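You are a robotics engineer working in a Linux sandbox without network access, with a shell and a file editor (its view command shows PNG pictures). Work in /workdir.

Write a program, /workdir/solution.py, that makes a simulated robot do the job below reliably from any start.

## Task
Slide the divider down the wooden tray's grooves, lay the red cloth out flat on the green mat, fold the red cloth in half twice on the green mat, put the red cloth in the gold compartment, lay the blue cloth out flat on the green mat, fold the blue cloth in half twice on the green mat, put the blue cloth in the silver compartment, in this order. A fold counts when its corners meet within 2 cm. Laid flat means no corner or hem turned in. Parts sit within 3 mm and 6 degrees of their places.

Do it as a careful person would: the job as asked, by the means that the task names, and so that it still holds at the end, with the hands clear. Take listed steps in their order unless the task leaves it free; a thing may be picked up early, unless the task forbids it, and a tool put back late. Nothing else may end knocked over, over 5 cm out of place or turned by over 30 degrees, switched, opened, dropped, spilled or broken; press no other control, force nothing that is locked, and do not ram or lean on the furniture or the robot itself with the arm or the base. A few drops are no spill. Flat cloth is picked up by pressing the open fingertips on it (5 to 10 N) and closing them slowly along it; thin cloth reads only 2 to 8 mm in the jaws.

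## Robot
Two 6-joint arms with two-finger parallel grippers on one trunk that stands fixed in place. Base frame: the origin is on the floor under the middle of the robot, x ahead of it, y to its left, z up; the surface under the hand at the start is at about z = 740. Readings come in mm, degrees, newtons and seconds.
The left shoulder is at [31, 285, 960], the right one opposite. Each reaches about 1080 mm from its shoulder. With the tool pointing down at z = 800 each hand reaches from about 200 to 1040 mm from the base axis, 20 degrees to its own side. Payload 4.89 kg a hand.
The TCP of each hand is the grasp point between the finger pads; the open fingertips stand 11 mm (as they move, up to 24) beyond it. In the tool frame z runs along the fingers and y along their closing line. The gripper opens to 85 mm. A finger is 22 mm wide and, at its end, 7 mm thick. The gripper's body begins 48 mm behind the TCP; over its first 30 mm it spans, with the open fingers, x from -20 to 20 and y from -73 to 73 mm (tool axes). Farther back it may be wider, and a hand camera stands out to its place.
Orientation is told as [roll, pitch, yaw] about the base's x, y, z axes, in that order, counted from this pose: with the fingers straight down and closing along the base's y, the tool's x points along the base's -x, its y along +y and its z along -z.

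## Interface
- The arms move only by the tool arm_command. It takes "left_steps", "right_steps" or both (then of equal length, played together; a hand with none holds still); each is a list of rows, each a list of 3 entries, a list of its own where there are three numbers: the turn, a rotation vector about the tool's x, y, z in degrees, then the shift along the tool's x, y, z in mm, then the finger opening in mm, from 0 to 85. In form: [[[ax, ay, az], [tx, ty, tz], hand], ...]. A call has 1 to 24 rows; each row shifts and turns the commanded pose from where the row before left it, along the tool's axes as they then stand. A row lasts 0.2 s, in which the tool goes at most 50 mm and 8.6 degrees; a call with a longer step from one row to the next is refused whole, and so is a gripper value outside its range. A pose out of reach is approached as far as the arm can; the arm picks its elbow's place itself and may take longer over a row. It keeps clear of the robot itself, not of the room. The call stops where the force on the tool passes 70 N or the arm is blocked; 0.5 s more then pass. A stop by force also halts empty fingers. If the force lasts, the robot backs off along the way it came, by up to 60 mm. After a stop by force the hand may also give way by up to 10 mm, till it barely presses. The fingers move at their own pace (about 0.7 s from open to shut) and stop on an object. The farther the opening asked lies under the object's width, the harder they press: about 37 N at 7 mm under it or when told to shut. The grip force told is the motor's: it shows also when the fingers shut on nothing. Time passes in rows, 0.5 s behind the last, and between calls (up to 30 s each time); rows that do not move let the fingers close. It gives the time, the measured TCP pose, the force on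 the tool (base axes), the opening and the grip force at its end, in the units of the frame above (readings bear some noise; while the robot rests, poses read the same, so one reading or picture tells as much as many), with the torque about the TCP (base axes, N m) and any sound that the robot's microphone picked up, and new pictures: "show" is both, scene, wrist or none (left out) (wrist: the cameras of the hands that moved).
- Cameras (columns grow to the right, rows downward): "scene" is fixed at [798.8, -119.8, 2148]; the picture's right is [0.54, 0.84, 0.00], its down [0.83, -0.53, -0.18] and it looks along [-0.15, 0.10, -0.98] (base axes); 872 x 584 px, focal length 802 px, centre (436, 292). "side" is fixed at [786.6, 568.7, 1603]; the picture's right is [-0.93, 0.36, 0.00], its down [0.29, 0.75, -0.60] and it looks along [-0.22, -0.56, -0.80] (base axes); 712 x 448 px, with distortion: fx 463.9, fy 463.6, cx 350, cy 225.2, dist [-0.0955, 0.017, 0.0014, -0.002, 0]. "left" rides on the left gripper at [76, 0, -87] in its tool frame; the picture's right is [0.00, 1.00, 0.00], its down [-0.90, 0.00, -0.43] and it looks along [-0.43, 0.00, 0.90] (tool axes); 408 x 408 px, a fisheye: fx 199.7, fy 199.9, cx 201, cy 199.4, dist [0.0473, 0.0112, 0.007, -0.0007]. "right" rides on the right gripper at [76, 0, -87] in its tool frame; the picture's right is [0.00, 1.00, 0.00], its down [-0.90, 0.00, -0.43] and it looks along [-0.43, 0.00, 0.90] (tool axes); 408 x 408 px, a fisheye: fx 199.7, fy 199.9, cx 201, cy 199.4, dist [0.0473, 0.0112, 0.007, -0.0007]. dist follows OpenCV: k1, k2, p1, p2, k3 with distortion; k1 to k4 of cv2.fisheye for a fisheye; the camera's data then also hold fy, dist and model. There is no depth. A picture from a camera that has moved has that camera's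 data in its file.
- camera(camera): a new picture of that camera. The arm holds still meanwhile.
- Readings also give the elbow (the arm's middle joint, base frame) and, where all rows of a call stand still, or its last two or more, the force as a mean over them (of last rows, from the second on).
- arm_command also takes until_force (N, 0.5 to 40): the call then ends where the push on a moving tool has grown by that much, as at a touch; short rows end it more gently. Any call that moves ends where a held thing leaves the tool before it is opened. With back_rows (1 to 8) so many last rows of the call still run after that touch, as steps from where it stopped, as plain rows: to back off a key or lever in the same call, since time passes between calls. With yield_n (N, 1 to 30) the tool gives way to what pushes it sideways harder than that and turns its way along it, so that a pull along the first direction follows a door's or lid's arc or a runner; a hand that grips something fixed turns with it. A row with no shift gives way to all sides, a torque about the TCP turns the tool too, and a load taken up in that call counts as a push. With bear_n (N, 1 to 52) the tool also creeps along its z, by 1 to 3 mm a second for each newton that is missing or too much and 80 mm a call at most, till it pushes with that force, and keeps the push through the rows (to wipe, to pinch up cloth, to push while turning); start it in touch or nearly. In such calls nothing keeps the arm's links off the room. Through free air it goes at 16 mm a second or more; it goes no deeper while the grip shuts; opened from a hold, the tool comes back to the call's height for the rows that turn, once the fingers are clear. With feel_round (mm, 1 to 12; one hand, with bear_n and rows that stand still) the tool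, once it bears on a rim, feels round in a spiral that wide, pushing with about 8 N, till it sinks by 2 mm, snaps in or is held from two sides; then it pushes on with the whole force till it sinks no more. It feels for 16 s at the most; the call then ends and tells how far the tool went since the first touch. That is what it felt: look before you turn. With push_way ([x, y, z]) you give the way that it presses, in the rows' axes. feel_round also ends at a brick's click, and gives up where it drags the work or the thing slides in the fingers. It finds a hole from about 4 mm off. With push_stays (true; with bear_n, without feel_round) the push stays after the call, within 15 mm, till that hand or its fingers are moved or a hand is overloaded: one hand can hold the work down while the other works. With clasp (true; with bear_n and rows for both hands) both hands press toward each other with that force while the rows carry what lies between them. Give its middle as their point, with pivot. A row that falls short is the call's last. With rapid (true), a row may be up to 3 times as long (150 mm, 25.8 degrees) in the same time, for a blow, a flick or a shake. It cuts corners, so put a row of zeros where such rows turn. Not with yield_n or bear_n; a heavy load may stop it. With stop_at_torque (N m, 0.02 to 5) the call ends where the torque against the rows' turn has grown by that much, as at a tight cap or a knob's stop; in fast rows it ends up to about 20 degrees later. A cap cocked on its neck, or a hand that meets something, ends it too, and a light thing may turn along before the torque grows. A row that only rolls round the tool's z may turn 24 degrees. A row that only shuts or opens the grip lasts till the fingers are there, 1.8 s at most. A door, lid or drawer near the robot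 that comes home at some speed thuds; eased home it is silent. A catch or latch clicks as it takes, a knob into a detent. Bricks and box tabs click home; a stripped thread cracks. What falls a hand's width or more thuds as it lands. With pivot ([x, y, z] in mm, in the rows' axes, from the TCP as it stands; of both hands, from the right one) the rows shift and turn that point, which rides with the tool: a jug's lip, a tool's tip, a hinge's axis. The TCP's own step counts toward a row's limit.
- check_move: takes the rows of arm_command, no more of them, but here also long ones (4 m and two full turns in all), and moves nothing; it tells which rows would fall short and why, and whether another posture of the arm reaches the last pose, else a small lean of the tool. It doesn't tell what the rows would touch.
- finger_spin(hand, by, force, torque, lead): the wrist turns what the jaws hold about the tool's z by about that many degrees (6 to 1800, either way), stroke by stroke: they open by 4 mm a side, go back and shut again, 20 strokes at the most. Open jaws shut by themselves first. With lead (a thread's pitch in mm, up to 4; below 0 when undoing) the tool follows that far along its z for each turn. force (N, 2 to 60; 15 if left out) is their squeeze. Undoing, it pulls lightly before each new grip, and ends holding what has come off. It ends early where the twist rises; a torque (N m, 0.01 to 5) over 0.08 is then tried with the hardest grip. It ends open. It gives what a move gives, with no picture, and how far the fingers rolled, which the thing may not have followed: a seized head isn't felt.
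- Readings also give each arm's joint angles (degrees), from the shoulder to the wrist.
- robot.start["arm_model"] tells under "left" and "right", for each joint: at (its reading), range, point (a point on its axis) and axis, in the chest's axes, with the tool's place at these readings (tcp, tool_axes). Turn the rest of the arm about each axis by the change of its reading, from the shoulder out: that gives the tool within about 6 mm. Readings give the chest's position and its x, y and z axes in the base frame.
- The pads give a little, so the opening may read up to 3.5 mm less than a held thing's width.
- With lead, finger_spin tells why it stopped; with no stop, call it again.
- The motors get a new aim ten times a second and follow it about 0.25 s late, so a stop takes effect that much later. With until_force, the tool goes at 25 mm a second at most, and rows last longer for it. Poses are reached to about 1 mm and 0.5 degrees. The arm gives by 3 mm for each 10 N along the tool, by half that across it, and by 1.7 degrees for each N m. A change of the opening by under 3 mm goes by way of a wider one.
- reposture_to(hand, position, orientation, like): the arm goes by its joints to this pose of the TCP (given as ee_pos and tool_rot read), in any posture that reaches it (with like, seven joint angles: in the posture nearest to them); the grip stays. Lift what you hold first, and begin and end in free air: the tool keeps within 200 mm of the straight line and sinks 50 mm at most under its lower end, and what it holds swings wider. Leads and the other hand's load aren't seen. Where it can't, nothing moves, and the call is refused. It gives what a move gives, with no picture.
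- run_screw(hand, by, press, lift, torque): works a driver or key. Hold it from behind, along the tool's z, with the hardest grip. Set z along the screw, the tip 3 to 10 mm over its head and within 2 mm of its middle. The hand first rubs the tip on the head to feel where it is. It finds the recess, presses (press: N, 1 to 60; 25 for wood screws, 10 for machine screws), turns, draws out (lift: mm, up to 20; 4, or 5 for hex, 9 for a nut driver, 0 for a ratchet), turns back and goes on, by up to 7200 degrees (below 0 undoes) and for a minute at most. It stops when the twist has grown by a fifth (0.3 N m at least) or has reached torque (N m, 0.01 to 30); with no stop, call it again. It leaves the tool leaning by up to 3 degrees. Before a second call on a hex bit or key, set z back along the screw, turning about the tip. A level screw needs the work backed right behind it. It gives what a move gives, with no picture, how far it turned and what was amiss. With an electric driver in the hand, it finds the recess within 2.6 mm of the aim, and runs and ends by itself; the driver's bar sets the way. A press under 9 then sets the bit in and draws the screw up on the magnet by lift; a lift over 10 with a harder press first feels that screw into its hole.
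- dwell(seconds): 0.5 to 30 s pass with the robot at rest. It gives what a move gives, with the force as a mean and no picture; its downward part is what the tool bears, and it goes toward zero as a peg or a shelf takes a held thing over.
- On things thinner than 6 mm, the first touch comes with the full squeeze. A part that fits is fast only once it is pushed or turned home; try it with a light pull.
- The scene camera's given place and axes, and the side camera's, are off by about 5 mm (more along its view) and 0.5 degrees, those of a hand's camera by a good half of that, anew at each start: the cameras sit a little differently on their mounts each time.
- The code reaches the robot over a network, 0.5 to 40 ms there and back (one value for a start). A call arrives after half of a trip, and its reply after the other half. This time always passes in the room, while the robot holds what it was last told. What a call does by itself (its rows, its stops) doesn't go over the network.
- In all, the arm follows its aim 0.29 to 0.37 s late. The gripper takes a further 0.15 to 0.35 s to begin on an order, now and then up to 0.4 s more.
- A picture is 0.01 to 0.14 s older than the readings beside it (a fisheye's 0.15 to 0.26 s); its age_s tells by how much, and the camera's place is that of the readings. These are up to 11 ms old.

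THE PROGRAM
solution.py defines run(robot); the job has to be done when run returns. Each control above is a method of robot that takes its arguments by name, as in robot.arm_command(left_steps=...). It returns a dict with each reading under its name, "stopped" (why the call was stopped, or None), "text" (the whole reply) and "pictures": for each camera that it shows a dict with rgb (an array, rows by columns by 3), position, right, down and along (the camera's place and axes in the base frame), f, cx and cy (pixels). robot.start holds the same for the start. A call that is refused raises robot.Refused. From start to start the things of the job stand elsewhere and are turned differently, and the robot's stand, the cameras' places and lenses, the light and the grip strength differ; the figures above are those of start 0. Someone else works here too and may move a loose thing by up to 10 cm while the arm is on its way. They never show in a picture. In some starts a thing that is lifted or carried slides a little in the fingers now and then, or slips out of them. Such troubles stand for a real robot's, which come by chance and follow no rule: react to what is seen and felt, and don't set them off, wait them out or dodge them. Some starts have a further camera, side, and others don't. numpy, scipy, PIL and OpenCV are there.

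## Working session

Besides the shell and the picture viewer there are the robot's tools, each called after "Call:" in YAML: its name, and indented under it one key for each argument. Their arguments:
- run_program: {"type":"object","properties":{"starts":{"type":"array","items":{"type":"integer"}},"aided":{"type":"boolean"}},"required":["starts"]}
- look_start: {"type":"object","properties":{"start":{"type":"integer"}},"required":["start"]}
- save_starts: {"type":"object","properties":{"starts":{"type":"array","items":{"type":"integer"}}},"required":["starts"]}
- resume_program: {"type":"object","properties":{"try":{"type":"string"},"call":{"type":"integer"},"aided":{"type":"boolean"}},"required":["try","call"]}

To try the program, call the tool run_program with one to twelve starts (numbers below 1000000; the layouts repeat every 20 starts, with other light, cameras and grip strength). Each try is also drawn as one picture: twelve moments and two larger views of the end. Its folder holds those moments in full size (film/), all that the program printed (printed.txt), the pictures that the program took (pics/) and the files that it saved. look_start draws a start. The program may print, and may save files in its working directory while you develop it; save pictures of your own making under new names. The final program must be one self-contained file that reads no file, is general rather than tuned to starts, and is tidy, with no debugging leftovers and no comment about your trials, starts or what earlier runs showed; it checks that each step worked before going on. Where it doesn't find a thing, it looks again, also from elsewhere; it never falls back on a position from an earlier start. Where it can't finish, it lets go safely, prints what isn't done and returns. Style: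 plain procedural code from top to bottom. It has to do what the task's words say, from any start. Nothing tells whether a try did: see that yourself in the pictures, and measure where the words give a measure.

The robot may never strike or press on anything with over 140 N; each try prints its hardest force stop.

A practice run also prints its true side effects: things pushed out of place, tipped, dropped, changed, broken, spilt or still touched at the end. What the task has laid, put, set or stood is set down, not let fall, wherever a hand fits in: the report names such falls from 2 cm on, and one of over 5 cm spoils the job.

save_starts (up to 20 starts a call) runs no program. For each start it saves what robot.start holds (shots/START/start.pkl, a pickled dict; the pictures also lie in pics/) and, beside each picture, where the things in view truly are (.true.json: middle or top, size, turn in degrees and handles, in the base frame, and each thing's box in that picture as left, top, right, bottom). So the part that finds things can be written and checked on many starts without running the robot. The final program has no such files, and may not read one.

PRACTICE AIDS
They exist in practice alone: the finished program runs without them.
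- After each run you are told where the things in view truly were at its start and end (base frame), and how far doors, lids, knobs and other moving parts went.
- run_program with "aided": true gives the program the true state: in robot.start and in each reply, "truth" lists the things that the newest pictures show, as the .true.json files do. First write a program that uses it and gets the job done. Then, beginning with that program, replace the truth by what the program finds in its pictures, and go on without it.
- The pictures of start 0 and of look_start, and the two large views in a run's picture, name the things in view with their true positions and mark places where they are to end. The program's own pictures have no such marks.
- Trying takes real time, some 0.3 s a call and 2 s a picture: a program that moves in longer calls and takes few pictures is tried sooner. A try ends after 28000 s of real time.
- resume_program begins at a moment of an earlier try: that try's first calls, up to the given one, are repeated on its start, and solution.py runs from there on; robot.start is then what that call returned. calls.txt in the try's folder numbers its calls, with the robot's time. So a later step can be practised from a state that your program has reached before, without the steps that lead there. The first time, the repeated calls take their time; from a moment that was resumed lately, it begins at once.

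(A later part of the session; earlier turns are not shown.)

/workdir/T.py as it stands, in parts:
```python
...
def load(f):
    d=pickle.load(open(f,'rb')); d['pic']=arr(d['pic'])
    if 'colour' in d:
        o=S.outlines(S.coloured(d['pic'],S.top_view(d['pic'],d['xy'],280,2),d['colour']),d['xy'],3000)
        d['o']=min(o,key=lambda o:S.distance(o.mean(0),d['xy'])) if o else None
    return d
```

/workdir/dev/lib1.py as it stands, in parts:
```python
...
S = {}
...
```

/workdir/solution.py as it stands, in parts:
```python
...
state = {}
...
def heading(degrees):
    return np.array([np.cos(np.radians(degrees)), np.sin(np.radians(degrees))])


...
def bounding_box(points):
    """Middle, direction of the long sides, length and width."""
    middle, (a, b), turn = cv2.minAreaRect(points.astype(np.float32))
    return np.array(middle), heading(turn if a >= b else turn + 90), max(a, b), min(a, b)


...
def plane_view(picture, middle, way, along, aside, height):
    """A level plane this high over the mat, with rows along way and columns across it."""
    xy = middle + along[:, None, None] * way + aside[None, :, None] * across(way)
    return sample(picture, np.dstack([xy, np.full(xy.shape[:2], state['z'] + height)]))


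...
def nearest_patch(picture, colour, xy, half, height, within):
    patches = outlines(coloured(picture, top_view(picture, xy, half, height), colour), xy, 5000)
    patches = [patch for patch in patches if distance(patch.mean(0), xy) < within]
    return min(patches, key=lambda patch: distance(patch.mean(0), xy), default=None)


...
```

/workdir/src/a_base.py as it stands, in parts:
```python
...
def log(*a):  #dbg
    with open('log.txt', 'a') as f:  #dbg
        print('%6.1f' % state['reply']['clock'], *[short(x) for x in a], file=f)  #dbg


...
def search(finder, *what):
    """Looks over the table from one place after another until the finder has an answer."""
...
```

Call:
run_program:
  starts: [0,1,2,3,4,5,6,7,8,9,10,11]
  aided: true

```text
start 0: the program ran to its end; ended at 507 s after 245 calls; force stops 0; side effects: none; picture: runs/016_start0/film.png
truly, at the start (base frame, mm): dark divider middle [853.0, 51.0, 767.0], turned -119.0 degrees; red cloth middle [553.0, -291.0, 758.0]; green mat top [614.0, 15.0, 741.0], turned -90.0 degrees; gold compartment top [527.0, 330.0, 745.0], turned -90.0 degrees; blue cloth middle [728.0, -291.0, 757.0]; silver compartment top [701.0, 330.0, 745.0], turned -90.0 degrees; wooden cloth tray middle [614.0, 330.0, 760.0], turned -90.0 degrees; scrap tray middle [649.0, -510.0, 751.0], turned -90.0 degrees; knurled filter nut middle [639.0, -660.0, 847.0], turned -90.0 degrees; filter cover middle [639.0, -660.0, 802.0], turned -90.0 degrees; clogged cartridge middle [534.0, -560.0, 763.0], turned -90.0 degrees; purple case middle [589.0, 495.0, 753.0], turned -97.0 degrees; white case middle [679.0, 490.0, 753.0], turned -85.0 degrees; filter leaflet middle [948.0, -660.0, 873.0], turned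 -90.0 degrees; slotted block middle [853.0, 51.0, 747.0], turned -119.0 degrees
truly, at the end (base frame, mm): dark divider middle [850.0, 52.0, 767.0], turned -119.0 degrees; red cloth middle [522.0, 330.0, 754.0]; green mat top [614.0, 15.0, 741.0], turned -90.0 degrees; gold compartment top [527.0, 330.0, 745.0], turned -90.0 degrees; blue cloth middle [667.0, 11.0, 744.0]; silver compartment top [701.0, 330.0, 745.0], turned -90.0 degrees; purple case middle [589.0, 495.0, 753.0], turned -97.0 degrees; clogged cartridge middle [534.0, -560.0, 763.0], turned -90.0 degrees; wooden cloth tray middle [614.0, 330.0, 760.0], turned -90.0 degrees; scrap tray middle [649.0, -510.0, 751.0], turned -90.0 degrees; white case middle [679.0, 490.0, 753.0], turned -85.0 degrees; mailer right front ear middle [506.0, 580.0, 741.0], turned to 0.0 degrees (shut 90.0, open 0.0); knurled filter nut middle [639.0, -660.0, 847.0], turned -90.0 degrees; mailer right side middle [582.0, 580.0, 741.0], turned to 0.0 degrees (shut 90.0, open 0.0); filter cover middle [639.0, -660.0, 802.0], turned -90.0 degrees; mailer right back ear middle [657.0, 580.0, 741.0], turned to 0.0 degrees (shut 90.0, open 0.0)
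truly, parts that move: mailer right front ear turns from 90 (shut) to 0 (open) degrees: 0 at the start, 0 to 0 on the way, 0 at the end; mailer right side turns from 90 (shut) to 0 (open) degrees: 0 at the start, 0 to 0 on the way, 0 at the end; mailer right back ear turns from 90 (shut) to 0 (open) degrees: 0 at the start, 0 to 0 on the way, 0 at the end; mailer right lid wing turns from 90 (shut) to 0 (open) degrees: 0 at the start, 0 to 0 on the way, 0 at the end; mailer front wall turns from 90 (shut) to 0 (open) degrees: -0 at the start, -0 to -0 on the way, -0 at the end; mailer wall top turns from 90 (shut) to 0 (open) degrees: -0 at the start, -0 to -0 on the way, -0 at the end; mailer inner wall turns from 90 (shut) to 0 (open) degrees: -0 at the start, -0 to -0 on the way, -0 at the end; mailer back wall turns from 90 (shut) to 0 (open) degrees: -0 at the start, -0 to -0 on the way, -0 at the end
Not done: folding the blue cloth and putting it in the silver compartment

start 1: the program ran to its end; ended at 520 s after 247 calls; force stops 0; side effects: none; picture: runs/016_start1/film.png
truly, at the start (base frame, mm): dark divider middle [840.0, 78.0, 767.0], turned -72.0 degrees; red cloth middle [553.0, -291.0, 758.0]; green mat top [614.0, 15.0, 741.0], turned -90.0 degrees; gold compartment top [527.0, 330.0, 745.0], turned -90.0 degrees; blue cloth middle [729.0, -291.0, 757.0]; silver compartment top [701.0, 330.0, 745.0], turned -90.0 degrees; scrap tray middle [649.0, -510.0, 751.0], turned -90.0 degrees; wooden cloth tray middle [614.0, 330.0, 760.0], turned -90.0 degrees; clogged cartridge middle [534.0, -560.0, 763.0], turned -90.0 degrees; knurled filter nut middle [639.0, -660.0, 847.0], turned -90.0 degrees; filter cover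 middle [639.0, -660.0, 802.0], turned -90.0 degrees; purple case middle [589.0, 495.0, 753.0], turned -97.0 degrees; slotted block middle [840.0, 78.0, 747.0], turned -72.0 degrees
truly, at the end (base frame, mm): dark divider middle [840.0, 78.0, 767.0], turned -72.0 degrees; red cloth middle [546.0, 0.0, 744.0]; green mat top [614.0, 15.0, 741.0], turned -90.0 degrees; gold compartment top [527.0, 330.0, 745.0], turned -90.0 degrees; blue cloth middle [729.0, -291.0, 757.0]; silver compartment top [701.0, 330.0, 745.0], turned -90.0 degrees; purple case middle [589.0, 495.0, 753.0], turned -97.0 degrees; clogged cartridge middle [534.0, -560.0, 763.0], turned -90.0 degrees; wooden cloth tray middle [614.0, 330.0, 760.0], turned -90.0 degrees; scrap tray middle [649.0, -510.0, 751.0], turned -90.0 degrees; white case middle [679.0, 490.0, 753.0], turned -85.0 degrees; mailer right front ear middle [506.0, 580.0, 741.0], turned to 0.0 degrees (shut 90.0, open 0.0); knurled filter nut middle [639.0, -660.0, 847.0], turned -90.0 degrees; mailer right side middle [582.0, 580.0, 741.0], turned to 0.0 degrees (shut 90.0, open 0.0); filter cover middle [639.0, -660.0, 802.0], turned -90.0 degrees; mailer right back ear middle [657.0, 580.0, 741.0], turned to 0.0 degrees (shut 90.0, open 0.0)
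truly, parts that move: mailer right front ear turns from 90 (shut) to 0 (open) degrees: 0 at the start, 0 to 0 on the way, 0 at the end; mailer right side turns from 90 (shut) to 0 (open) degrees: 0 at the start, 0 to 0 on the way, 0 at the end; mailer right back ear turns from 90 (shut) to 0 (open) degrees: 0 at the start, 0 to 0 on the way, 0 at the end; mailer right lid wing turns from 90 (shut) to 0 (open) degrees: 0 at the start, 0 to 0 on the way, 0 at the end; mailer front wall turns from 90 (shut) to 0 (open) degrees: -0 at the start, -0 to -0 on the way, -0 at the end; mailer wall top turns from 90 (shut) to 0 (open) degrees: -0 at the start, -0 to -0 on the way, -0 at the end; mailer inner wall turns from 90 (shut) to 0 (open) degrees: -0 at the start, -0 to -0 on the way, -0 at the end
Not done: folding the red cloth and putting it in the gold compartment
Not done: folding the blue cloth and putting it in the silver compartment

start 2: the program ran to its end; ended at 505 s after 238 calls; force stops 0; side effects: none; picture: runs/016_start2/film.png
truly, at the start (base frame, mm): dark divider middle [830.0, 71.0, 767.0], turned -85.0 degrees; red cloth middle [553.0, -291.0, 758.0]; green mat top [614.0, 15.0, 741.0], turned -90.0 degrees; gold compartment top [527.0, 330.0, 745.0], turned -90.0 degrees; blue cloth middle [728.0, -291.0, 757.0]; silver compartment top [701.0, 330.0, 745.0], turned -90.0 degrees; wooden cloth tray middle [614.0, 330.0, 760.0], turned -90.0 degrees; scrap tray middle [649.0, -510.0, 751.0], turned -90.0 degrees; clogged cartridge middle [534.0, -560.0, 763.0], turned -90.0 degrees; knurled filter nut middle [639.0, -660.0, 847.0], turned -90.0 degrees; filter cover middle [639.0, -660.0, 802.0], turned -90.0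 degrees; purple case middle [589.0, 495.0, 753.0], turned -97.0 degrees
truly, at the end (base frame, mm): dark divider middle [830.0, 71.0, 767.0], turned -85.0 degrees; red cloth middle [615.0, 15.0, 743.0]; green mat top [614.0, 15.0, 741.0], turned -90.0 degrees; gold compartment top [527.0, 330.0, 745.0], turned -90.0 degrees; blue cloth middle [728.0, -291.0, 757.0]; silver compartment top [701.0, 330.0, 745.0], turned -90.0 degrees; purple case middle [589.0, 495.0, 753.0], turned -97.0 degrees; clogged cartridge middle [534.0, -560.0, 763.0], turned -90.0 degrees; wooden cloth tray middle [614.0, 330.0, 760.0], turned -90.0 degrees; scrap tray middle [649.0, -510.0, 751.0], turned -90.0 degrees; white case middle [679.0, 490.0, 753.0], turned -85.0 degrees; mailer right front ear middle [506.0, 580.0, 741.0], turned to 0.0 degrees (shut 90.0, open 0.0); mailer right side middle [582.0, 580.0, 741.0], turned to 0.0 degrees (shut 90.0, open 0.0); knurled filter nut middle [639.0, -660.0, 847.0], turned -90.0 degrees; filter cover middle [639.0, -660.0, 802.0], turned -90.0 degrees; mailer right back ear middle [657.0, 580.0, 741.0], turned to 0.0 degrees (shut 90.0, open 0.0)
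truly, parts that move: mailer right front ear turns from 90 (shut) to 0 (open) degrees: 0 at the start, 0 to 0 on the way, 0 at the end; mailer right side turns from 90 (shut) to 0 (open) degrees: 0 at the start, 0 to 0 on the way, 0 at the end; mailer right back ear turns from 90 (shut) to 0 (open) degrees: 0 at the start, 0 to 0 on the way, 0 at the end; mailer right lid wing turns from 90 (shut) to 0 (open) degrees: 0 at the start, 0 to 0 on the way, 0 at the end; mailer front wall turns from 90 (shut) to 0 (open) degrees: -0 at the start, -0 to -0 on the way, -0 at the end; mailer wall top turns from 90 (shut) to 0 (open) degrees: -0 at the start, -0 to -0 on the way, -0 at the end; mailer inner wall turns from 90 (shut) to 0 (open) degrees: -0 at the start, -0 to -0 on the way, -0 at the end
Not done: folding the red cloth and putting it in the gold compartment
Not done: folding the blue cloth and putting it in the silver compartment

start 3: the program ran to its end; ended at 507 s after 240 calls; force stops 0; side effects: none; picture: runs/016_start3/film.png
truly, at the start (base frame, mm): dark divider middle [841.0, 115.0, 767.0], turned -69.0 degrees; red cloth middle [553.0, -291.0, 758.0]; green mat top [614.0, 15.0, 741.0], turned -90.0 degrees; gold compartment top [527.0, 330.0, 745.0], turned -90.0 degrees; blue cloth middle [729.0, -291.0, 757.0]; silver compartment top [701.0, 330.0, 745.0], turned -90.0 degrees; wooden cloth tray middle [614.0, 330.0, 760.0], turned -90.0 degrees; scrap tray middle [649.0, -510.0, 751.0], turned -90.0 degrees; slotted block middle [841.0, 115.0, 747.0], turned -69.0 degrees; white case middle [679.0, 490.0, 753.0], turned -85.0 degrees; clogged cartridge middle [534.0, -560.0, 763.0], turned -90.0 degrees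; purple case middle [589.0, 495.0, 753.0], turned -97.0 degrees; knurled filter nut middle [639.0, -660.0, 847.0], turned -90.0 degrees; filter cover middle [639.0, -660.0, 802.0], turned -90.0 degrees; mailer right back ear middle [657.0, 580.0, 741.0], turned to 0.0 degrees (shut 90.0, open 0.0); mailer right lid wing middle [730.0, 590.0, 741.0], turned to 0.0 degrees (shut 90.0, open 0.0)
truly, at the end (base frame, mm): dark divider middle [841.0, 115.0, 767.0], turned -69.0 degrees; red cloth middle [535.0, 336.0, 753.0]; green mat top [614.0, 15.0, 741.0], turned -90.0 degrees; gold compartment top [527.0, 330.0, 745.0], turned -90.0 degrees; blue cloth middle [599.0, 58.0, 746.0]; silver compartment top [701.0, 330.0, 745.0], turned -90.0 degrees; purple case middle [589.0, 495.0, 753.0], turned -97.0 degrees; clogged cartridge middle [534.0, -560.0, 763.0], turned -90.0 degrees; wooden cloth tray middle [614.0, 330.0, 760.0], turned -90.0 degrees; scrap tray middle [649.0, -510.0, 751.0], turned -90.0 degrees; white case middle [679.0, 490.0, 753.0], turned -85.0 degrees; mailer right front ear middle [506.0, 580.0, 741.0], turned to 0.0 degrees (shut 90.0, open 0.0); knurled filter nut middle [639.0, -660.0, 847.0], turned -90.0 degrees; mailer right side middle [582.0, 580.0, 741.0], turned to 0.0 degrees (shut 90.0, open 0.0); filter cover middle [639.0, -660.0, 802.0], turned -90.0 degrees; mailer right back ear middle [657.0, 580.0, 741.0], turned to 0.0 degrees (shut 90.0, open 0.0)
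truly, parts that move: mailer right back ear turns from 90 (shut) to 0 (open) degrees: 0 at the start, 0 to 0 on the way, 0 at the end; mailer right lid wing turns from 90 (shut) to 0 (open) degrees: 0 at the start, 0 to 0 on the way, 0 at the end; mailer right front ear turns from 90 (shut) to 0 (open) degrees: 0 at the start, 0 to 0 on the way, 0 at the end; mailer right side turns from 90 (shut) to 0 (open) degrees: 0 at the start, 0 to 0 on the way, 0 at the end; mailer front wall turns from 90 (shut) to 0 (open) degrees: -0 at the start, -0 to -0 on the way, -0 at the end; mailer wall top turns from 90 (shut) to 0 (open) degrees: -0 at the start, -0 to -0 on the way, -0 at the end; mailer inner wall turns from 90 (shut) to 0 (open) degrees: -0 at the start, -0 to -0 on the way, -0 at the end; mailer back wall turns from 90 (shut) to 0 (open) degrees: -0 at the start, -0 to -0 on the way, -0 at the end
Not done: folding the blue cloth and putting it in the silver compartment

start 4: the program ran to its end; ended at 516 s after 250 calls; force stops 0; side effects: none; picture: runs/016_start4/film.png
truly, at the start (base frame, mm): dark divider middle [835.0, 177.0, 767.0], turned -103.0 degrees; red cloth middle [553.0, -291.0, 758.0]; green mat top [614.0, 15.0, 741.0], turned -90.0 degrees; gold compartment top [527.0, 330.0, 745.0], turned -90.0 degrees; blue cloth middle [728.0, -291.0, 757.0]; silver compartment top [701.0, 330.0, 745.0], turned -90.0 degrees; wooden cloth tray middle [614.0, 330.0, 760.0], turned -90.0 degrees; scrap tray middle [649.0, -510.0, 751.0], turned -90.0 degrees; slotted block middle [835.0, 177.0, 747.0], turned -103.0 degrees; clogged cartridge middle [534.0, -560.0, 763.0], turned -90.0 degrees; knurled filter nut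 middle [639.0, -660.0, 847.0], turned -90.0 degrees; filter cover middle [639.0, -660.0, 802.0], turned -90.0 degrees; white case middle [679.0, 490.0, 753.0], turned -85.0 degrees; purple case middle [589.0, 495.0, 753.0], turned -97.0 degrees; mailer right back ear middle [657.0, 580.0, 741.0], turned to 0.0 degrees (shut 90.0, open 0.0); mailer right lid wing middle [730.0, 590.0, 741.0], turned to 0.0 degrees (shut 90.0, open 0.0)
truly, at the end (base frame, mm): dark divider middle [835.0, 177.0, 767.0], turned -103.0 degrees; red cloth middle [535.0, 331.0, 750.0]; green mat top [614.0, 15.0, 741.0], turned -90.0 degrees; gold compartment top [527.0, 330.0, 745.0], turned -90.0 degrees; blue cloth middle [614.0, -3.0, 747.0]; silver compartment top [701.0, 330.0, 745.0], turned -90.0 degrees; purple case middle [589.0, 495.0, 753.0], turned -97.0 degrees; clogged cartridge middle [534.0, -560.0, 763.0], turned -90.0 degrees; wooden cloth tray middle [614.0, 330.0, 760.0], turned -90.0 degrees; scrap tray middle [649.0, -510.0, 751.0], turned -90.0 degrees; white case middle [679.0, 490.0, 753.0], turned -85.0 degrees; mailer right front ear middle [506.0, 580.0, 741.0], turned to 0.0 degrees (shut 90.0, open 0.0); knurled filter nut middle [639.0, -660.0, 847.0], turned -90.0 degrees; mailer right side middle [582.0, 580.0, 741.0], turned to 0.0 degrees (shut 90.0, open 0.0); filter cover middle [639.0, -660.0, 802.0], turned -90.0 degrees; mailer right back ear middle [657.0, 580.0, 741.0], turned to 0.0 degrees (shut 90.0, open 0.0)
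truly, parts that move: mailer right back ear turns from 90 (shut) to 0 (open) degrees: 0 at the start, 0 to 0 on the way, 0 at the end; mailer right lid wing turns from 90 (shut) to 0 (open) degrees: 0 at the start, 0 to 0 on the way, 0 at the end; mailer right front ear turns from 90 (shut) to 0 (open) degrees: 0 at the start, 0 to 0 on the way, 0 at the end; mailer right side turns from 90 (shut) to 0 (open) degrees: 0 at the start, 0 to 0 on the way, 0 at the end; mailer front wall turns from 90 (shut) to 0 (open) degrees: -0 at the start, -0 to -0 on the way, -0 at the end; mailer wall top turns from 90 (shut) to 0 (open) degrees: -0 at the start, -0 to -0 on the way, -0 at the end; mailer inner wall turns from 90 (shut) to 0 (open) degrees: -0 at the start, -0 to -0 on the way, -0 at the end; mailer back wall turns from 90 (shut) to 0 (open) degrees: -0 at the start, -0 to -0 on the way, -0 at the end
Not done: folding the blue cloth and putting it in the silver compartment

start 5: the program ran to its end; ended at 505 s after 221 calls; force stops 0; side effects: none; picture: runs/016_start5/film.png
truly, at the start (base frame, mm): dark divider middle [850.0, 134.0, 767.0], turned -117.0 degrees; red cloth middle [553.0, -291.0, 758.0]; green mat top [614.0, 15.0, 741.0], turned -90.0 degrees; gold compartment top [527.0, 330.0, 745.0], turned -90.0 degrees; blue cloth middle [728.0, -291.0, 757.0]; silver compartment top [701.0, 330.0, 745.0], turned -90.0 degrees; wooden cloth tray middle [614.0, 330.0, 760.0], turned -90.0 degrees; scrap tray middle [649.0, -510.0, 751.0], turned -90.0 degrees; clogged cartridge middle [534.0, -560.0, 763.0], turned -90.0 degrees; knurled filter nut middle [639.0, -660.0, 847.0], turned -90.0 degrees; filter cover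 middle [639.0, -660.0, 802.0], turned -90.0 degrees; purple case middle [589.0, 495.0, 753.0], turned -97.0 degrees; white case middle [679.0, 490.0, 753.0], turned -85.0 degrees; slotted block middle [850.0, 134.0, 747.0], turned -117.0 degrees
truly, at the end (base frame, mm): dark divider middle [850.0, 134.0, 767.0], turned -117.0 degrees; red cloth middle [618.0, 31.0, 749.0]; green mat top [614.0, 15.0, 741.0], turned -90.0 degrees; gold compartment top [527.0, 330.0, 745.0], turned -90.0 degrees; blue cloth middle [728.0, -291.0, 757.0]; silver compartment top [701.0, 330.0, 745.0], turned -90.0 degrees; purple case middle [589.0, 495.0, 753.0], turned -97.0 degrees; clogged cartridge middle [534.0, -560.0, 763.0], turned -90.0 degrees; wooden cloth tray middle [614.0, 330.0, 760.0], turned -90.0 degrees; scrap tray middle [649.0, -510.0, 751.0], turned -90.0 degrees; white case middle [679.0, 490.0, 753.0], turned -85.0 degrees; mailer right front ear middle [506.0, 580.0, 741.0], turned to 0.0 degrees (shut 90.0, open 0.0); knurled filter nut middle [639.0, -660.0, 847.0], turned -90.0 degrees; mailer right side middle [582.0, 580.0, 741.0], turned to 0.0 degrees (shut 90.0, open 0.0); filter cover middle [639.0, -660.0, 802.0], turned -90.0 degrees; mailer right back ear middle [657.0, 580.0, 741.0], turned to 0.0 degrees (shut 90.0, open 0.0)
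truly, parts that move: mailer right front ear turns from 90 (shut) to 0 (open) degrees: 0 at the start, 0 to 0 on the way, 0 at the end; mailer right side turns from 90 (shut) to 0 (open) degrees: 0 at the start, 0 to 0 on the way, 0 at the end; mailer right back ear turns from 90 (shut) to 0 (open) degrees: 0 at the start, 0 to 0 on the way, 0 at the end; mailer right lid wing turns from 90 (shut) to 0 (open) degrees: 0 at the start, 0 to 0 on the way, 0 at the end; mailer front wall turns from 90 (shut) to 0 (open) degrees: -0 at the start, -0 to -0 on the way, -0 at the end; mailer wall top turns from 90 (shut) to 0 (open) degrees: -0 at the start, -0 to -0 on the way, -0 at the end; mailer inner wall turns from 90 (shut) to 0 (open) degrees: -0 at the start, -0 to -0 on the way, -0 at the end
Not done: folding the red cloth and putting it in the gold compartment
Not done: folding the blue cloth and putting it in the silver compartment

start 6: the program ran to its end; ended at 519 s after 258 calls; force stops 0; side effects: none; picture: runs/016_start6/film.png
truly, at the start (base frame, mm): dark divider middle [836.0, -5.0, 767.0], turned -74.0 degrees; red cloth middle [553.0, -291.0, 758.0]; green mat top [614.0, 15.0, 741.0], turned -90.0 degrees; gold compartment top [527.0, 330.0, 745.0], turned -90.0 degrees; blue cloth middle [729.0, -291.0, 757.0]; silver compartment top [701.0, 330.0, 745.0], turned -90.0 degrees; wooden cloth tray middle [614.0, 330.0, 760.0], turned -90.0 degrees; clogged cartridge middle [534.0, -560.0, 763.0], turned -90.0 degrees; scrap tray middle [649.0, -510.0, 751.0], turned -90.0 degrees; purple case middle [589.0, 495.0, 753.0], turned -97.0 degrees; knurled filter nut middle [639.0, -660.0, 847.0], turned -90.0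 degrees; slotted block middle [836.0, -5.0, 747.0], turned -74.0 degrees; white case middle [679.0, 490.0, 753.0], turned -85.0 degrees; filter cover middle [639.0, -660.0, 802.0], turned -90.0 degrees
truly, at the end (base frame, mm): dark divider middle [833.0, -6.0, 767.0], turned -74.0 degrees; red cloth middle [530.0, 329.0, 749.0]; green mat top [614.0, 15.0, 741.0], turned -90.0 degrees; gold compartment top [527.0, 330.0, 745.0], turned -90.0 degrees; blue cloth middle [531.0, -11.0, 750.0]; silver compartment top [701.0, 330.0, 745.0], turned -90.0 degrees; purple case middle [589.0, 495.0, 753.0], turned -97.0 degrees; clogged cartridge middle [534.0, -560.0, 763.0], turned -90.0 degrees; wooden cloth tray middle [614.0, 330.0, 760.0], turned -90.0 degrees; scrap tray middle [649.0, -510.0, 751.0], turned -90.0 degrees; white case middle [679.0, 490.0, 753.0], turned -85.0 degrees; mailer right front ear middle [506.0, 580.0, 741.0], turned to 0.0 degrees (shut 90.0, open 0.0); knurled filter nut middle [639.0, -660.0, 847.0], turned -90.0 degrees; mailer right side middle [582.0, 580.0, 741.0], turned to 0.0 degrees (shut 90.0, open 0.0); filter cover middle [639.0, -660.0, 802.0], turned -90.0 degrees; mailer right back ear middle [657.0, 580.0, 741.0], turned to 0.0 degrees (shut 90.0, open 0.0)
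truly, parts that move: mailer right front ear turns from 90 (shut) to 0 (open) degrees: 0 at the start, 0 to 0 on the way, 0 at the end; mailer right side turns from 90 (shut) to 0 (open) degrees: 0 at the start, 0 to 0 on the way, 0 at the end; mailer right back ear turns from 90 (shut) to 0 (open) degrees: 0 at the start, 0 to 0 on the way, 0 at the end; mailer right lid wing turns from 90 (shut) to 0 (open) degrees: 0 at the start, 0 to 0 on the way, 0 at the end; mailer front wall turns from 90 (shut) to 0 (open) degrees: -0 at the start, -0 to -0 on the way, -0 at the end; mailer wall top turns from 90 (shut) to 0 (open) degrees: -0 at the start, -0 to -0 on the way, -0 at the end; mailer inner wall turns from 90 (shut) to 0 (open) degrees: -0 at the start, -0 to -0 on the way, -0 at the end; mailer back wall turns from 90 (shut) to 0 (open) degrees: -0 at the start, -0 to -0 on the way, -0 at the end
Not done: folding the blue cloth and putting it in the silver compartment

start 7: the program ran to its end; ended at 524 s after 248 calls; force stops 0; side effects: none; picture: runs/016_start7/film.png
truly, at the start (base frame, mm): dark divider middle [860.0, 138.0, 767.0], turned -70.0 degrees; red cloth middle [553.0, -291.0, 758.0]; green mat top [614.0, 15.0, 741.0], turned -90.0 degrees; gold compartment top [527.0, 330.0, 745.0], turned -90.0 degrees; blue cloth middle [728.0, -291.0, 757.0]; silver compartment top [701.0, 330.0, 745.0], turned -90.0 degrees; mailer right front ear middle [506.0, 580.0, 741.0], turned to 0.0 degrees (shut 90.0, open 0.0); mailer inner wall middle [464.0, 695.0, 741.0], turned to -0.0 degrees (shut 90.0, open 0.0); mailer wall top middle [485.0, 695.0, 741.0], turned to -0.0 degrees (shut 90.0, open 0.0); mailer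 front wall middle [507.0, 695.0, 741.0], turned to -0.0 degrees (shut 90.0, open 0.0); mailer right side middle [582.0, 580.0, 741.0], turned to 0.0 degrees (shut 90.0, open 0.0); purple case middle [589.0, 495.0, 753.0], turned -97.0 degrees; mailer middle [582.0, 695.0, 741.0], turned -90.0 degrees; scrap tray middle [649.0, -510.0, 751.0], turned -90.0 degrees; mailer left front ear middle [506.0, 810.0, 741.0], turned to 0.0 degrees (shut 90.0, open 0.0); mailer right back ear middle [657.0, 580.0, 741.0], turned to 0.0 degrees (shut 90.0, open 0.0)
truly, at the end (base frame, mm): dark divider middle [860.0, 138.0, 767.0], turned -70.0 degrees; red cloth middle [541.0, 332.0, 750.0]; green mat top [614.0, 15.0, 741.0], turned -90.0 degrees; gold compartment top [527.0, 330.0, 745.0], turned -90.0 degrees; blue cloth middle [666.0, 17.0, 744.0]; silver compartment top [701.0, 330.0, 745.0], turned -90.0 degrees; purple case middle [589.0, 495.0, 753.0], turned -97.0 degrees; clogged cartridge middle [534.0, -560.0, 763.0], turned -90.0 degrees; wooden cloth tray middle [614.0, 330.0, 760.0], turned -90.0 degrees; scrap tray middle [649.0, -510.0, 751.0], turned -90.0 degrees; white case middle [679.0, 490.0, 753.0], turned -85.0 degrees; mailer right front ear middle [506.0, 580.0, 741.0], turned to 0.0 degrees (shut 90.0, open 0.0); knurled filter nut middle [639.0, -660.0, 847.0], turned -90.0 degrees; mailer right side middle [582.0, 580.0, 741.0], turned to 0.0 degrees (shut 90.0, open 0.0); filter cover middle [639.0, -660.0, 802.0], turned -90.0 degrees; mailer right back ear middle [657.0, 580.0, 741.0], turned to 0.0 degrees (shut 90.0, open 0.0)
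truly, parts that move: mailer right front ear turns from 90 (shut) to 0 (open) degrees: 0 at the start, 0 to 0 on the way, 0 at the end; mailer inner wall turns from 90 (shut) to 0 (open) degrees: -0 at the start, -0 to -0 on the way, -0 at the end; mailer wall top turns from 90 (shut) to 0 (open) degrees: -0 at the start, -0 to -0 on the way, -0 at the end; mailer front wall turns from 90 (shut) to 0 (open) degrees: -0 at the start, -0 to -0 on the way, -0 at the end; mailer right side turns from 90 (shut) to 0 (open) degrees: 0 at the start, 0 to 0 on the way, 0 at the end; mailer left front ear turns from 90 (shut) to 0 (open) degrees: 0 at the start, 0 to 0 on the way, 0 at the end; mailer right back ear turns from 90 (shut) to 0 (open) degrees: 0 at the start, 0 to 0 on the way, 0 at the end; mailer right lid wing turns from 90 (shut) to 0 (open) degrees: 0 at the start, 0 to 0 on the way, 0 at the end
Not done: folding the blue cloth and putting it in the silver compartment

start 8: the program ran to its end; ended at 536 s after 262 calls; force stops 0; side effects: none; picture: runs/016_start8/film.png
truly, at the start (base frame, mm): dark divider middle [862.0, 191.0, 767.0], turned -64.0 degrees; red cloth middle [553.0, -291.0, 758.0]; green mat top [614.0, 15.0, 741.0], turned -90.0 degrees; gold compartment top [527.0, 330.0, 745.0], turned -90.0 degrees; blue cloth middle [728.0, -291.0, 757.0]; silver compartment top [701.0, 330.0, 745.0], turned -90.0 degrees; wooden cloth tray middle [614.0, 330.0, 760.0], turned -90.0 degrees; purple case middle [589.0, 495.0, 753.0], turned -97.0 degrees; scrap tray middle [649.0, -510.0, 751.0], turned -90.0 degrees; white case middle [679.0, 490.0, 753.0], turned -85.0 degrees; clogged cartridge middle [534.0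, -560.0, 763.0], turned -90.0 degrees
truly, at the end (base frame, mm): dark divider middle [862.0, 191.0, 767.0], turned -64.0 degrees; red cloth middle [531.0, 335.0, 750.0]; green mat top [614.0, 15.0, 741.0], turned -90.0 degrees; gold compartment top [527.0, 330.0, 745.0], turned -90.0 degrees; blue cloth middle [628.0, 46.0, 755.0]; silver compartment top [701.0, 330.0, 745.0], turned -90.0 degrees; purple case middle [589.0, 495.0, 753.0], turned -97.0 degrees; clogged cartridge middle [534.0, -560.0, 763.0], turned -90.0 degrees; wooden cloth tray middle [614.0, 330.0, 760.0], turned -90.0 degrees; scrap tray middle [649.0, -510.0, 751.0], turned -90.0 degrees; white case middle [679.0, 490.0, 753.0], turned -85.0 degrees; mailer right front ear middle [506.0, 580.0, 741.0], turned to 0.0 degrees (shut 90.0, open 0.0); knurled filter nut middle [639.0, -660.0, 847.0], turned -90.0 degrees; mailer right side middle [582.0, 580.0, 741.0], turned to 0.0 degrees (shut 90.0, open 0.0); filter cover middle [639.0, -660.0, 802.0], turned -90.0 degrees; mailer right back ear middle [657.0, 580.0, 741.0], turned to 0.0 degrees (shut 90.0, open 0.0)
truly, parts that move: mailer right front ear turns from 90 (shut) to 0 (open) degrees: 0 at the start, 0 to 0 on the way, 0 at the end; mailer right side turns from 90 (shut) to 0 (open) degrees: 0 at the start, 0 to 0 on the way, 0 at the end; mailer right back ear turns from 90 (shut) to 0 (open) degrees: 0 at the start, 0 to 0 on the way, 0 at the end; mailer right lid wing turns from 90 (shut) to 0 (open) degrees: 0 at the start, 0 to 0 on the way, 0 at the end; mailer front wall turns from 90 (shut) to 0 (open) degrees: -0 at the start, -0 to -0 on the way, -0 at the end; mailer wall top turns from 90 (shut) to 0 (open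) degrees: -0 at the start, -0 to -0 on the way, -0 at the end; mailer inner wall turns from 90 (shut) to 0 (open) degrees: -0 at the start, -0 to -0 on the way, -0 at the end; mailer back wall turns from 90 (shut) to 0 (open) degrees: -0 at the start, -0 to -0 on the way, -0 at the end
Not done: folding the blue cloth and putting it in the silver compartment

start 9: the program ran to its end; ended at 535 s after 237 calls; force stops 0; side effects: none; picture: runs/016_start9/film.png
truly, at the start (base frame, mm): dark divider middle [843.0, 95.0, 767.0], turned -98.0 degrees; red cloth middle [553.0, -291.0, 758.0]; green mat top [614.0, 15.0, 741.0], turned -90.0 degrees; gold compartment top [527.0, 330.0, 745.0], turned -90.0 degrees; blue cloth middle [728.0, -291.0, 757.0]; silver compartment top [701.0, 330.0, 745.0], turned -90.0 degrees; scrap tray middle [649.0, -510.0, 751.0], turned -90.0 degrees; knurled filter nut middle [639.0, -660.0, 847.0], turned -90.0 degrees; clogged cartridge middle [534.0, -560.0, 763.0], turned -90.0 degrees; filter cover middle [639.0, -660.0, 802.0], turned -90.0 degrees; wooden cloth tray middle [614.0, 330.0, 760.0], turned -90.0 degrees; slotted block middle [843.0, 95.0, 747.0], turned -98.0 degrees; filter leaflet middle [948.0, -660.0, 873.0], turned -90.0 degrees
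truly, at the end (base frame, mm): dark divider middle [843.0, 95.0, 767.0], turned -98.0 degrees; red cloth middle [632.0, 39.0, 745.0]; green mat top [614.0, 15.0, 741.0], turned -90.0 degrees; gold compartment top [527.0, 330.0, 745.0], turned -90.0 degrees; blue cloth middle [728.0, -291.0, 757.0]; silver compartment top [701.0, 330.0, 745.0], turned -90.0 degrees; purple case middle [589.0, 495.0, 753.0], turned -97.0 degrees; clogged cartridge middle [534.0, -560.0, 763.0], turned -90.0 degrees; wooden cloth tray middle [614.0, 330.0, 760.0], turned -90.0 degrees; white case middle [679.0, 490.0, 753.0], turned -85.0 degrees; scrap tray middle [649.0, -510.0, 751.0], turned -90.0 degrees; mailer right front ear middle [506.0, 580.0, 741.0], turned to 0.0 degrees (shut 90.0, open 0.0); mailer right side middle [582.0, 580.0, 741.0], turned to 0.0 degrees (shut 90.0, open 0.0); knurled filter nut middle [639.0, -660.0, 847.0], turned -90.0 degrees; filter cover middle [639.0, -660.0, 802.0], turned -90.0 degrees; mailer right back ear middle [657.0, 580.0, 741.0], turned to 0.0 degrees (shut 90.0, open 0.0)
truly, parts that move: mailer right front ear turns from 90 (shut) to 0 (open) degrees: 0 at the start, 0 to 0 on the way, 0 at the end; mailer right side turns from 90 (shut) to 0 (open) degrees: 0 at the start, 0 to 0 on the way, 0 at the end; mailer right back ear turns from 90 (shut) to 0 (open) degrees: 0 at the start, 0 to 0 on the way, 0 at the end; mailer right lid wing turns from 90 (shut) to 0 (open) degrees: 0 at the start, 0 to 0 on the way, 0 at the end; mailer front wall turns from 90 (shut) to 0 (open) degrees: -0 at the start, -0 to -0 on the way, -0 at the end; mailer wall top turns from 90 (shut) to 0 (open) degrees: -0 at the start, -0 to -0 on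 the way, -0 at the end; mailer inner wall turns from 90 (shut) to 0 (open) degrees: -0 at the start, -0 to -0 on the way, -0 at the end
Not done: folding the red cloth and putting it in the gold compartment
Not done: folding the blue cloth and putting it in the silver compartment

start 10: the program ran to its end; ended at 510 s after 233 calls; force stops 0; side effects: none; picture: runs/016_start10/film.png
truly, at the start (base frame, mm): dark divider middle [855.0, 76.0, 767.0], turned -104.0 degrees; red cloth middle [553.0, -291.0, 758.0]; green mat top [614.0, 15.0, 741.0], turned -90.0 degrees; gold compartment top [527.0, 330.0, 745.0], turned -90.0 degrees; blue cloth middle [729.0, -291.0, 757.0]; silver compartment top [701.0, 330.0, 745.0], turned -90.0 degrees; clogged cartridge middle [534.0, -560.0, 763.0], turned -90.0 degrees; scrap tray middle [649.0, -510.0, 751.0], turned -90.0 degrees; wooden cloth tray middle [614.0, 330.0, 760.0], turned -90.0 degrees; knurled filter nut middle [639.0, -660.0, 847.0], turned -90.0 degrees; filter cover middle [639.0, -660.0, 802.0], turned -90.0 degrees; purple case middle [589.0, 495.0, 753.0], turned -97.0 degrees; white case middle [679.0, 490.0, 753.0], turned -85.0 degrees
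truly, at the end (base frame, mm): dark divider middle [855.0, 76.0, 767.0], turned -104.0 degrees; red cloth middle [540.0, 11.0, 745.0]; green mat top [614.0, 15.0, 741.0], turned -90.0 degrees; gold compartment top [527.0, 330.0, 745.0], turned -90.0 degrees; blue cloth middle [729.0, -291.0, 757.0]; silver compartment top [701.0, 330.0, 745.0], turned -90.0 degrees; purple case middle [589.0, 495.0, 753.0], turned -97.0 degrees; clogged cartridge middle [534.0, -560.0, 763.0], turned -90.0 degrees; wooden cloth tray middle [614.0, 330.0, 760.0], turned -90.0 degrees; scrap tray middle [649.0, -510.0, 751.0], turned -90.0 degrees; white case middle [679.0, 490.0, 753.0], turned -85.0 degrees; mailer right front ear middle [506.0, 580.0, 741.0], turned to 0.0 degrees (shut 90.0, open 0.0); knurled filter nut middle [639.0, -660.0, 847.0], turned -90.0 degrees; mailer right side middle [582.0, 580.0, 741.0], turned to 0.0 degrees (shut 90.0, open 0.0); filter cover middle [639.0, -660.0, 802.0], turned -90.0 degrees; mailer right back ear middle [657.0, 580.0, 741.0], turned to 0.0 degrees (shut 90.0, open 0.0)
truly, parts that move: mailer right front ear turns from 90 (shut) to 0 (open) degrees: 0 at the start, 0 to 0 on the way, 0 at the end; mailer right side turns from 90 (shut) to 0 (open) degrees: 0 at the start, 0 to 0 on the way, 0 at the end; mailer right back ear turns from 90 (shut) to 0 (open) degrees: 0 at the start, 0 to 0 on the way, 0 at the end; mailer right lid wing turns from 90 (shut) to 0 (open) degrees: 0 at the start, 0 to 0 on the way, 0 at the end; mailer front wall turns from 90 (shut) to 0 (open) degrees: -0 at the start, -0 to -0 on the way, -0 at the end; mailer wall top turns from 90 (shut) to 0 (open) degrees: -0 at the start, -0 to -0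 on the way, -0 at the end; mailer inner wall turns from 90 (shut) to 0 (open) degrees: -0 at the start, -0 to -0 on the way, -0 at the end
Not done: folding the red cloth and putting it in the gold compartment
Not done: folding the blue cloth and putting it in the silver compartment

start 11: the program ran to its end; ended at 510 s after 232 calls; force stops 0; side effects: none; picture: runs/016_start11/film.png
truly, at the start (base frame, mm): dark divider middle [827.0, 27.0, 767.0], turned -85.0 degrees; red cloth middle [553.0, -291.0, 758.0]; green mat top [614.0, 15.0, 741.0], turned -90.0 degrees; gold compartment top [527.0, 330.0, 745.0], turned -90.0 degrees; blue cloth middle [728.0, -291.0, 757.0]; silver compartment top [701.0, 330.0, 745.0], turned -90.0 degrees; scrap tray middle [649.0, -510.0, 751.0], turned -90.0 degrees; wooden cloth tray middle [614.0, 330.0, 760.0], turned -90.0 degrees; clogged cartridge middle [534.0, -560.0, 763.0], turned -90.0 degrees; knurled filter nut middle [639.0, -660.0, 847.0], turned -90.0 degrees
truly, at the end (base frame, mm): dark divider middle [832.0, 14.0, 767.0], turned -122.0 degrees; red cloth middle [599.0, 24.0, 744.0]; green mat top [614.0, 15.0, 741.0], turned -90.0 degrees; gold compartment top [527.0, 330.0, 745.0], turned -90.0 degrees; blue cloth middle [728.0, -291.0, 757.0]; silver compartment top [701.0, 330.0, 745.0], turned -90.0 degrees; purple case middle [589.0, 495.0, 753.0], turned -97.0 degrees; clogged cartridge middle [534.0, -560.0, 763.0], turned -90.0 degrees; wooden cloth tray middle [614.0, 330.0, 760.0], turned -90.0 degrees; scrap tray middle [649.0, -510.0, 751.0], turned -90.0 degrees; white case middle [679.0, 490.0, 753.0], turned -85.0 degrees; mailer right front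 ear middle [506.0, 580.0, 741.0], turned to 0.0 degrees (shut 90.0, open 0.0); mailer right side middle [582.0, 580.0, 741.0], turned to 0.0 degrees (shut 90.0, open 0.0); knurled filter nut middle [639.0, -660.0, 847.0], turned -90.0 degrees; filter cover middle [639.0, -660.0, 802.0], turned -90.0 degrees; mailer right back ear middle [657.0, 580.0, 741.0], turned to 0.0 degrees (shut 90.0, open 0.0)
truly, parts that move: mailer right front ear turns from 90 (shut) to 0 (open) degrees: 0 at the start, 0 to 0 on the way, 0 at the end; mailer right side turns from 90 (shut) to 0 (open) degrees: 0 at the start, 0 to 0 on the way, 0 at the end; mailer right back ear turns from 90 (shut) to 0 (open) degrees: 0 at the start, 0 to 0 on the way, 0 at the end; mailer right lid wing turns from 90 (shut) to 0 (open) degrees: 0 at the start, 0 to 0 on the way, 0 at the end; mailer front wall turns from 90 (shut) to 0 (open) degrees: -0 at the start, -0 to -0 on the way, -0 at the end; mailer wall top turns from 90 (shut) to 0 (open) degrees: -0 at the start, -0 to -0 on the way, -0 at the end; mailer inner wall turns from 90 (shut) to 0 (open) degrees: -0 at the start, -0 to -0 on the way, -0 at the end
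Not done: folding the red cloth and putting it in the gold compartment
Not done: folding the blue cloth and putting it in the silver compartment
```

```bash
cd /workdir; cat > fo.py <<'E'
import sys,glob,re
for d in sorted(glob.glob('runs/'+sys.argv[1]),key=lambda d:int(d.split('start')[1].split('_')[0])):
    L=open(d+'/log.txt').read().splitlines(); on=False; out=''
    for i,l in enumerate(L):
        w=l.split()
        if len(w)<2: continue
        if w[1]=='VARIANT' and w[2]=='shift1': on=True; out+='\n  t%s'%w[0]
        if w[1]=='LOOK' and w[3].startswith('it'): on=False
        if not on: continue
        if w[1]=='VARIANT': out+=' %s=%s'%(w[2],w[3])
        if w[1]=='PINCH': out+=' P'+l.split('PINCH')[1].split('] [')[0]+']'
        if 'EXTRA' in l: out+=' !'+l.split('EXTRA')[1][:60]
        if w[1]=='LOOK':
            m=next((x for x in L[i+1:i+5] if 'MEASURES' in x),'')
            mm=re.search(r'MEASURES (\S+) (\S+) stray (\[.*?\]) blunt (\[.*?\]) askew (\S+)',m)
            if w[3]!='again': out+=' <%s:%s'%(w[3],w[2])+(' %sx%s s%.0f b%.0f a%.0f'%(mm[1],mm[2],max(eval(mm[3])),max(eval(mm[4])),float(mm[5])) if mm else '')+'>'
    print(d[5:],out)
E
python3 fo.py '016_*'; python3 tg.py '016_*' 'once|again|stowed' 190 8 150 > /dev/null
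```

```text
016_start0 
  t205.3 shift1=8 last=12 P [1.7, 1.8] <once:10 126.4x257.4 s6 b9 a6> opening2=42 lean=30 inset=3 last=5.5 P [2.5, 2.4] <after:11 125.7x135.1 s8 b10 a6> opening3=28 tilt3=3 last=12 P [2.5, 2.5] path=plumb <stowed:13 120.6x121.1 s6 b8 a2>
016_start1 
016_start2 
016_start3 
  t163.0 shift1=5 last=5.5 P [8.4, 1.8] <once:8 128.3x255.2 s4 b6 a6> opening2=42 lean=30 inset=3 last=5.5 P [2.0, 2.2] <after:9 128.6x136.4 s5 b7 a1> opening3=34 tilt3=3 last=12 P [1.8, 2.3] path=plumb <stowed:11 120.6x138.6 s10 b12 a9>
016_start4 
  t253.5 shift1=5 last=12 P [1.9, 2.0] <once:12 128.5x257.0 s7 b8 a1> opening2=42 lean=30 inset=0 last=12 P [2.5, 2.2] <after:13 129.4x130.5 s8 b8 a0> opening3=28 tilt3=3 last=5.5 P [3.2, 6.6] path=rim <stowed:15 125.4x127.8 s8 b9 a0>
016_start5 
016_start6 
  t156.3 shift1=8 last=5.5 P [6.6, 1.6] <once:8 126.5x260.4 s8 b10 a4> opening2=42 lean=30 inset=0 last=12 P [3.1, 2.1] <after:9 128.1x130.6 s6 b7 a4> opening3=34 tilt3=3 last=5.5 P [2.8, 2.8] path=rim <stowed:11 125.2x125.5 s4 b5 a1>
  t409.3 shift1=5 last=12 P [1.5, 1.5] <once:21 127.1x255.7 s2 b3 a1> opening2=42 lean=20 inset=3 last=12 P [8.8, 1.7] <after:22 144.6x154.4 s19 b34 a61>
016_start7 
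  t165.0 shift1=8 last=5.5 P [1.9, 2.1] <once:8 136.1x254.4 s3 b2 a5> opening2=34 lean=30 inset=3 last=12 P [1.7, 2.3] <after:9 127.5x140.4 s3 b6 a1> opening3=34 tilt3=3 last=5.5 P [2.5, 2.8] path=rim <stowed:11 123.0x134.2 s7 b8 a0>
016_start8 
  t157.5 shift1=5 last=12 P [2.2, 1.8] <once:7 125.0x256.1 s3 b5 a1> opening2=42 lean=20 inset=0 last=12 P [6.3, 2.5] <after:8 125.0x133.5 s6 b7 a3> opening3=34 tilt3=3 last=12 P [2.8, 2.5] path=rim <stowed:10 122.3x124.1 s5 b6 a3>
  t400.4 shift1=8 last=5.5 P [2.1, 2.0] <once:18 137.1x258.0 s5 b7 a1> opening2=42 lean=20 inset=3 last=5.5 P [2.1, 2.1] <after:19 131.6x143.7 s6 b8 a7> opening3=34 tilt3=3 last=12 P [2.3, 2.8] path=plumb ! right hand out of reach, approached as far as the arm can:  ! right hand out of reach, approached as far as the arm can:  ! right hand out of reach, approached as far as the arm can:  <stowed:21 129.4x149.6 s22 b17 a37>
016_start9 
  t155.3 shift1=5 last=12 P [8.9, 1.7] <once:7 125.3x258.2 s5 b8 a1> opening2=34 lean=30 inset=3 last=5.5 P [1.6, 2.6] <after:8 133.9x142.5 s17 b18 a11>
016_start10 
016_start11 
```

View /workdir/pics/a.png

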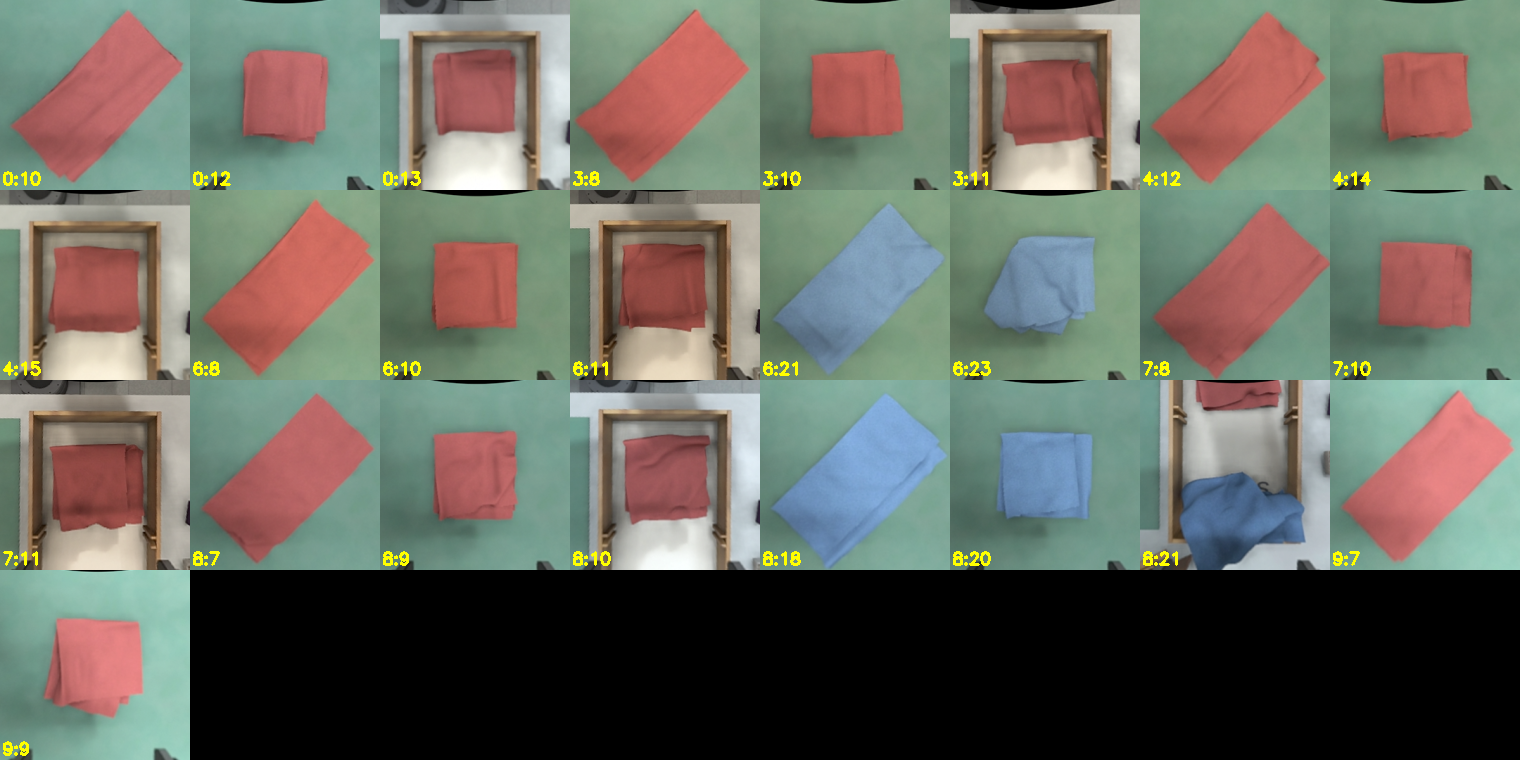

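```bash
cd /workdir; cat > pk.py <<'E'
import sys,glob,pickle,cv2,numpy as np,re
sys.path.insert(0,'.')
import solution as S
# pk.py runglob [lo hi]: per packet: strip | packet | peek | stowed | peek
S.state['z']=741.0; Z=int(sys.argv[4]) if len(sys.argv)>4 else 250
def view(f,h,half=88):
    v=pickle.load(open(f,'rb')); o=S.nearest_patch(v['pic'],v['colour'],v['xy'],280,h,120)
    if o is None: return np.zeros((Z,Z,3),np.uint8)
    mid=S.bounding_box(o)[0]; a=np.linspace(-half,half,Z)
    im=S.plane_view(v['pic'],mid,S.heading(0),a,a,h); g=im.sum(2)
    im=im*(1+2.0*(g-cv2.GaussianBlur(g,(0,0),5))/(g+30))[...,None]; im=im*190/np.median(im[Z//3:-Z//3,Z//3:-Z//3].max(2))
    im=np.clip(im,0,255)[...,::-1].astype(np.uint8).copy(); k=Z/(2*half)
    cv2.line(im,(Z-10,Z-5),(int(Z-10-20*k),Z-5),(255,255,255),2)
    cv2.putText(im,f.split('start')[1].replace('/v',':')[:-4],(2,14),0,0.5,(0,255,255),2); return im
def peek(f):
    im=cv2.imread(f.replace('/v','/p').replace('.pkl','.png'))
    if im is None: return np.zeros((Z,Z,3),np.uint8)
    return cv2.resize((255*(im[:,60:420]/255.)**0.7).astype(np.uint8),(Z,Z))
rows=[]
for d in sorted(glob.glob('runs/'+sys.argv[1]),key=lambda d:int(d.split('start')[1].split('_')[0])):
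    fs=sorted(glob.glob(d+'/v*.pkl'),key=lambda f:int(f.split('/v')[-1][:-4])); tags=[pickle.load(open(f,'rb'))['tag'] for f in fs]
    for i,t in enumerate(tags):
        if t=='again' and tags[i-1]!='again':
            j=i
            while j+1<len(tags) and tags[j+1]=='again': j+=1
            st=j+1<len(tags) and tags[j+1]=='stowed'; z=np.zeros((Z,Z,3),np.uint8)
            rows.append(np.hstack([view(fs[i],8),peek(fs[i]),view(fs[j+1],12) if st else z]))
rows=rows[int(sys.argv[2]):int(sys.argv[3])]
if len(rows)%2: rows.append(rows[0]*0)
cv2.imwrite('pics/a.png',np.vstack([np.hstack(rows[i:i+2]) for i in range(0,len(rows),2)]))
E
python3 pk.py '016_*' 0 8
```

```text
[ WARN:0@2.014] global loadsave.cpp:275 findDecoder imread_('runs/016_start6/p23.png'): can't open/read file: check file path/integrity
[ WARN:0@3.079] global loadsave.cpp:275 findDecoder imread_('runs/016_start9/p09.png'): can't open/read file: check file path/integrity
```

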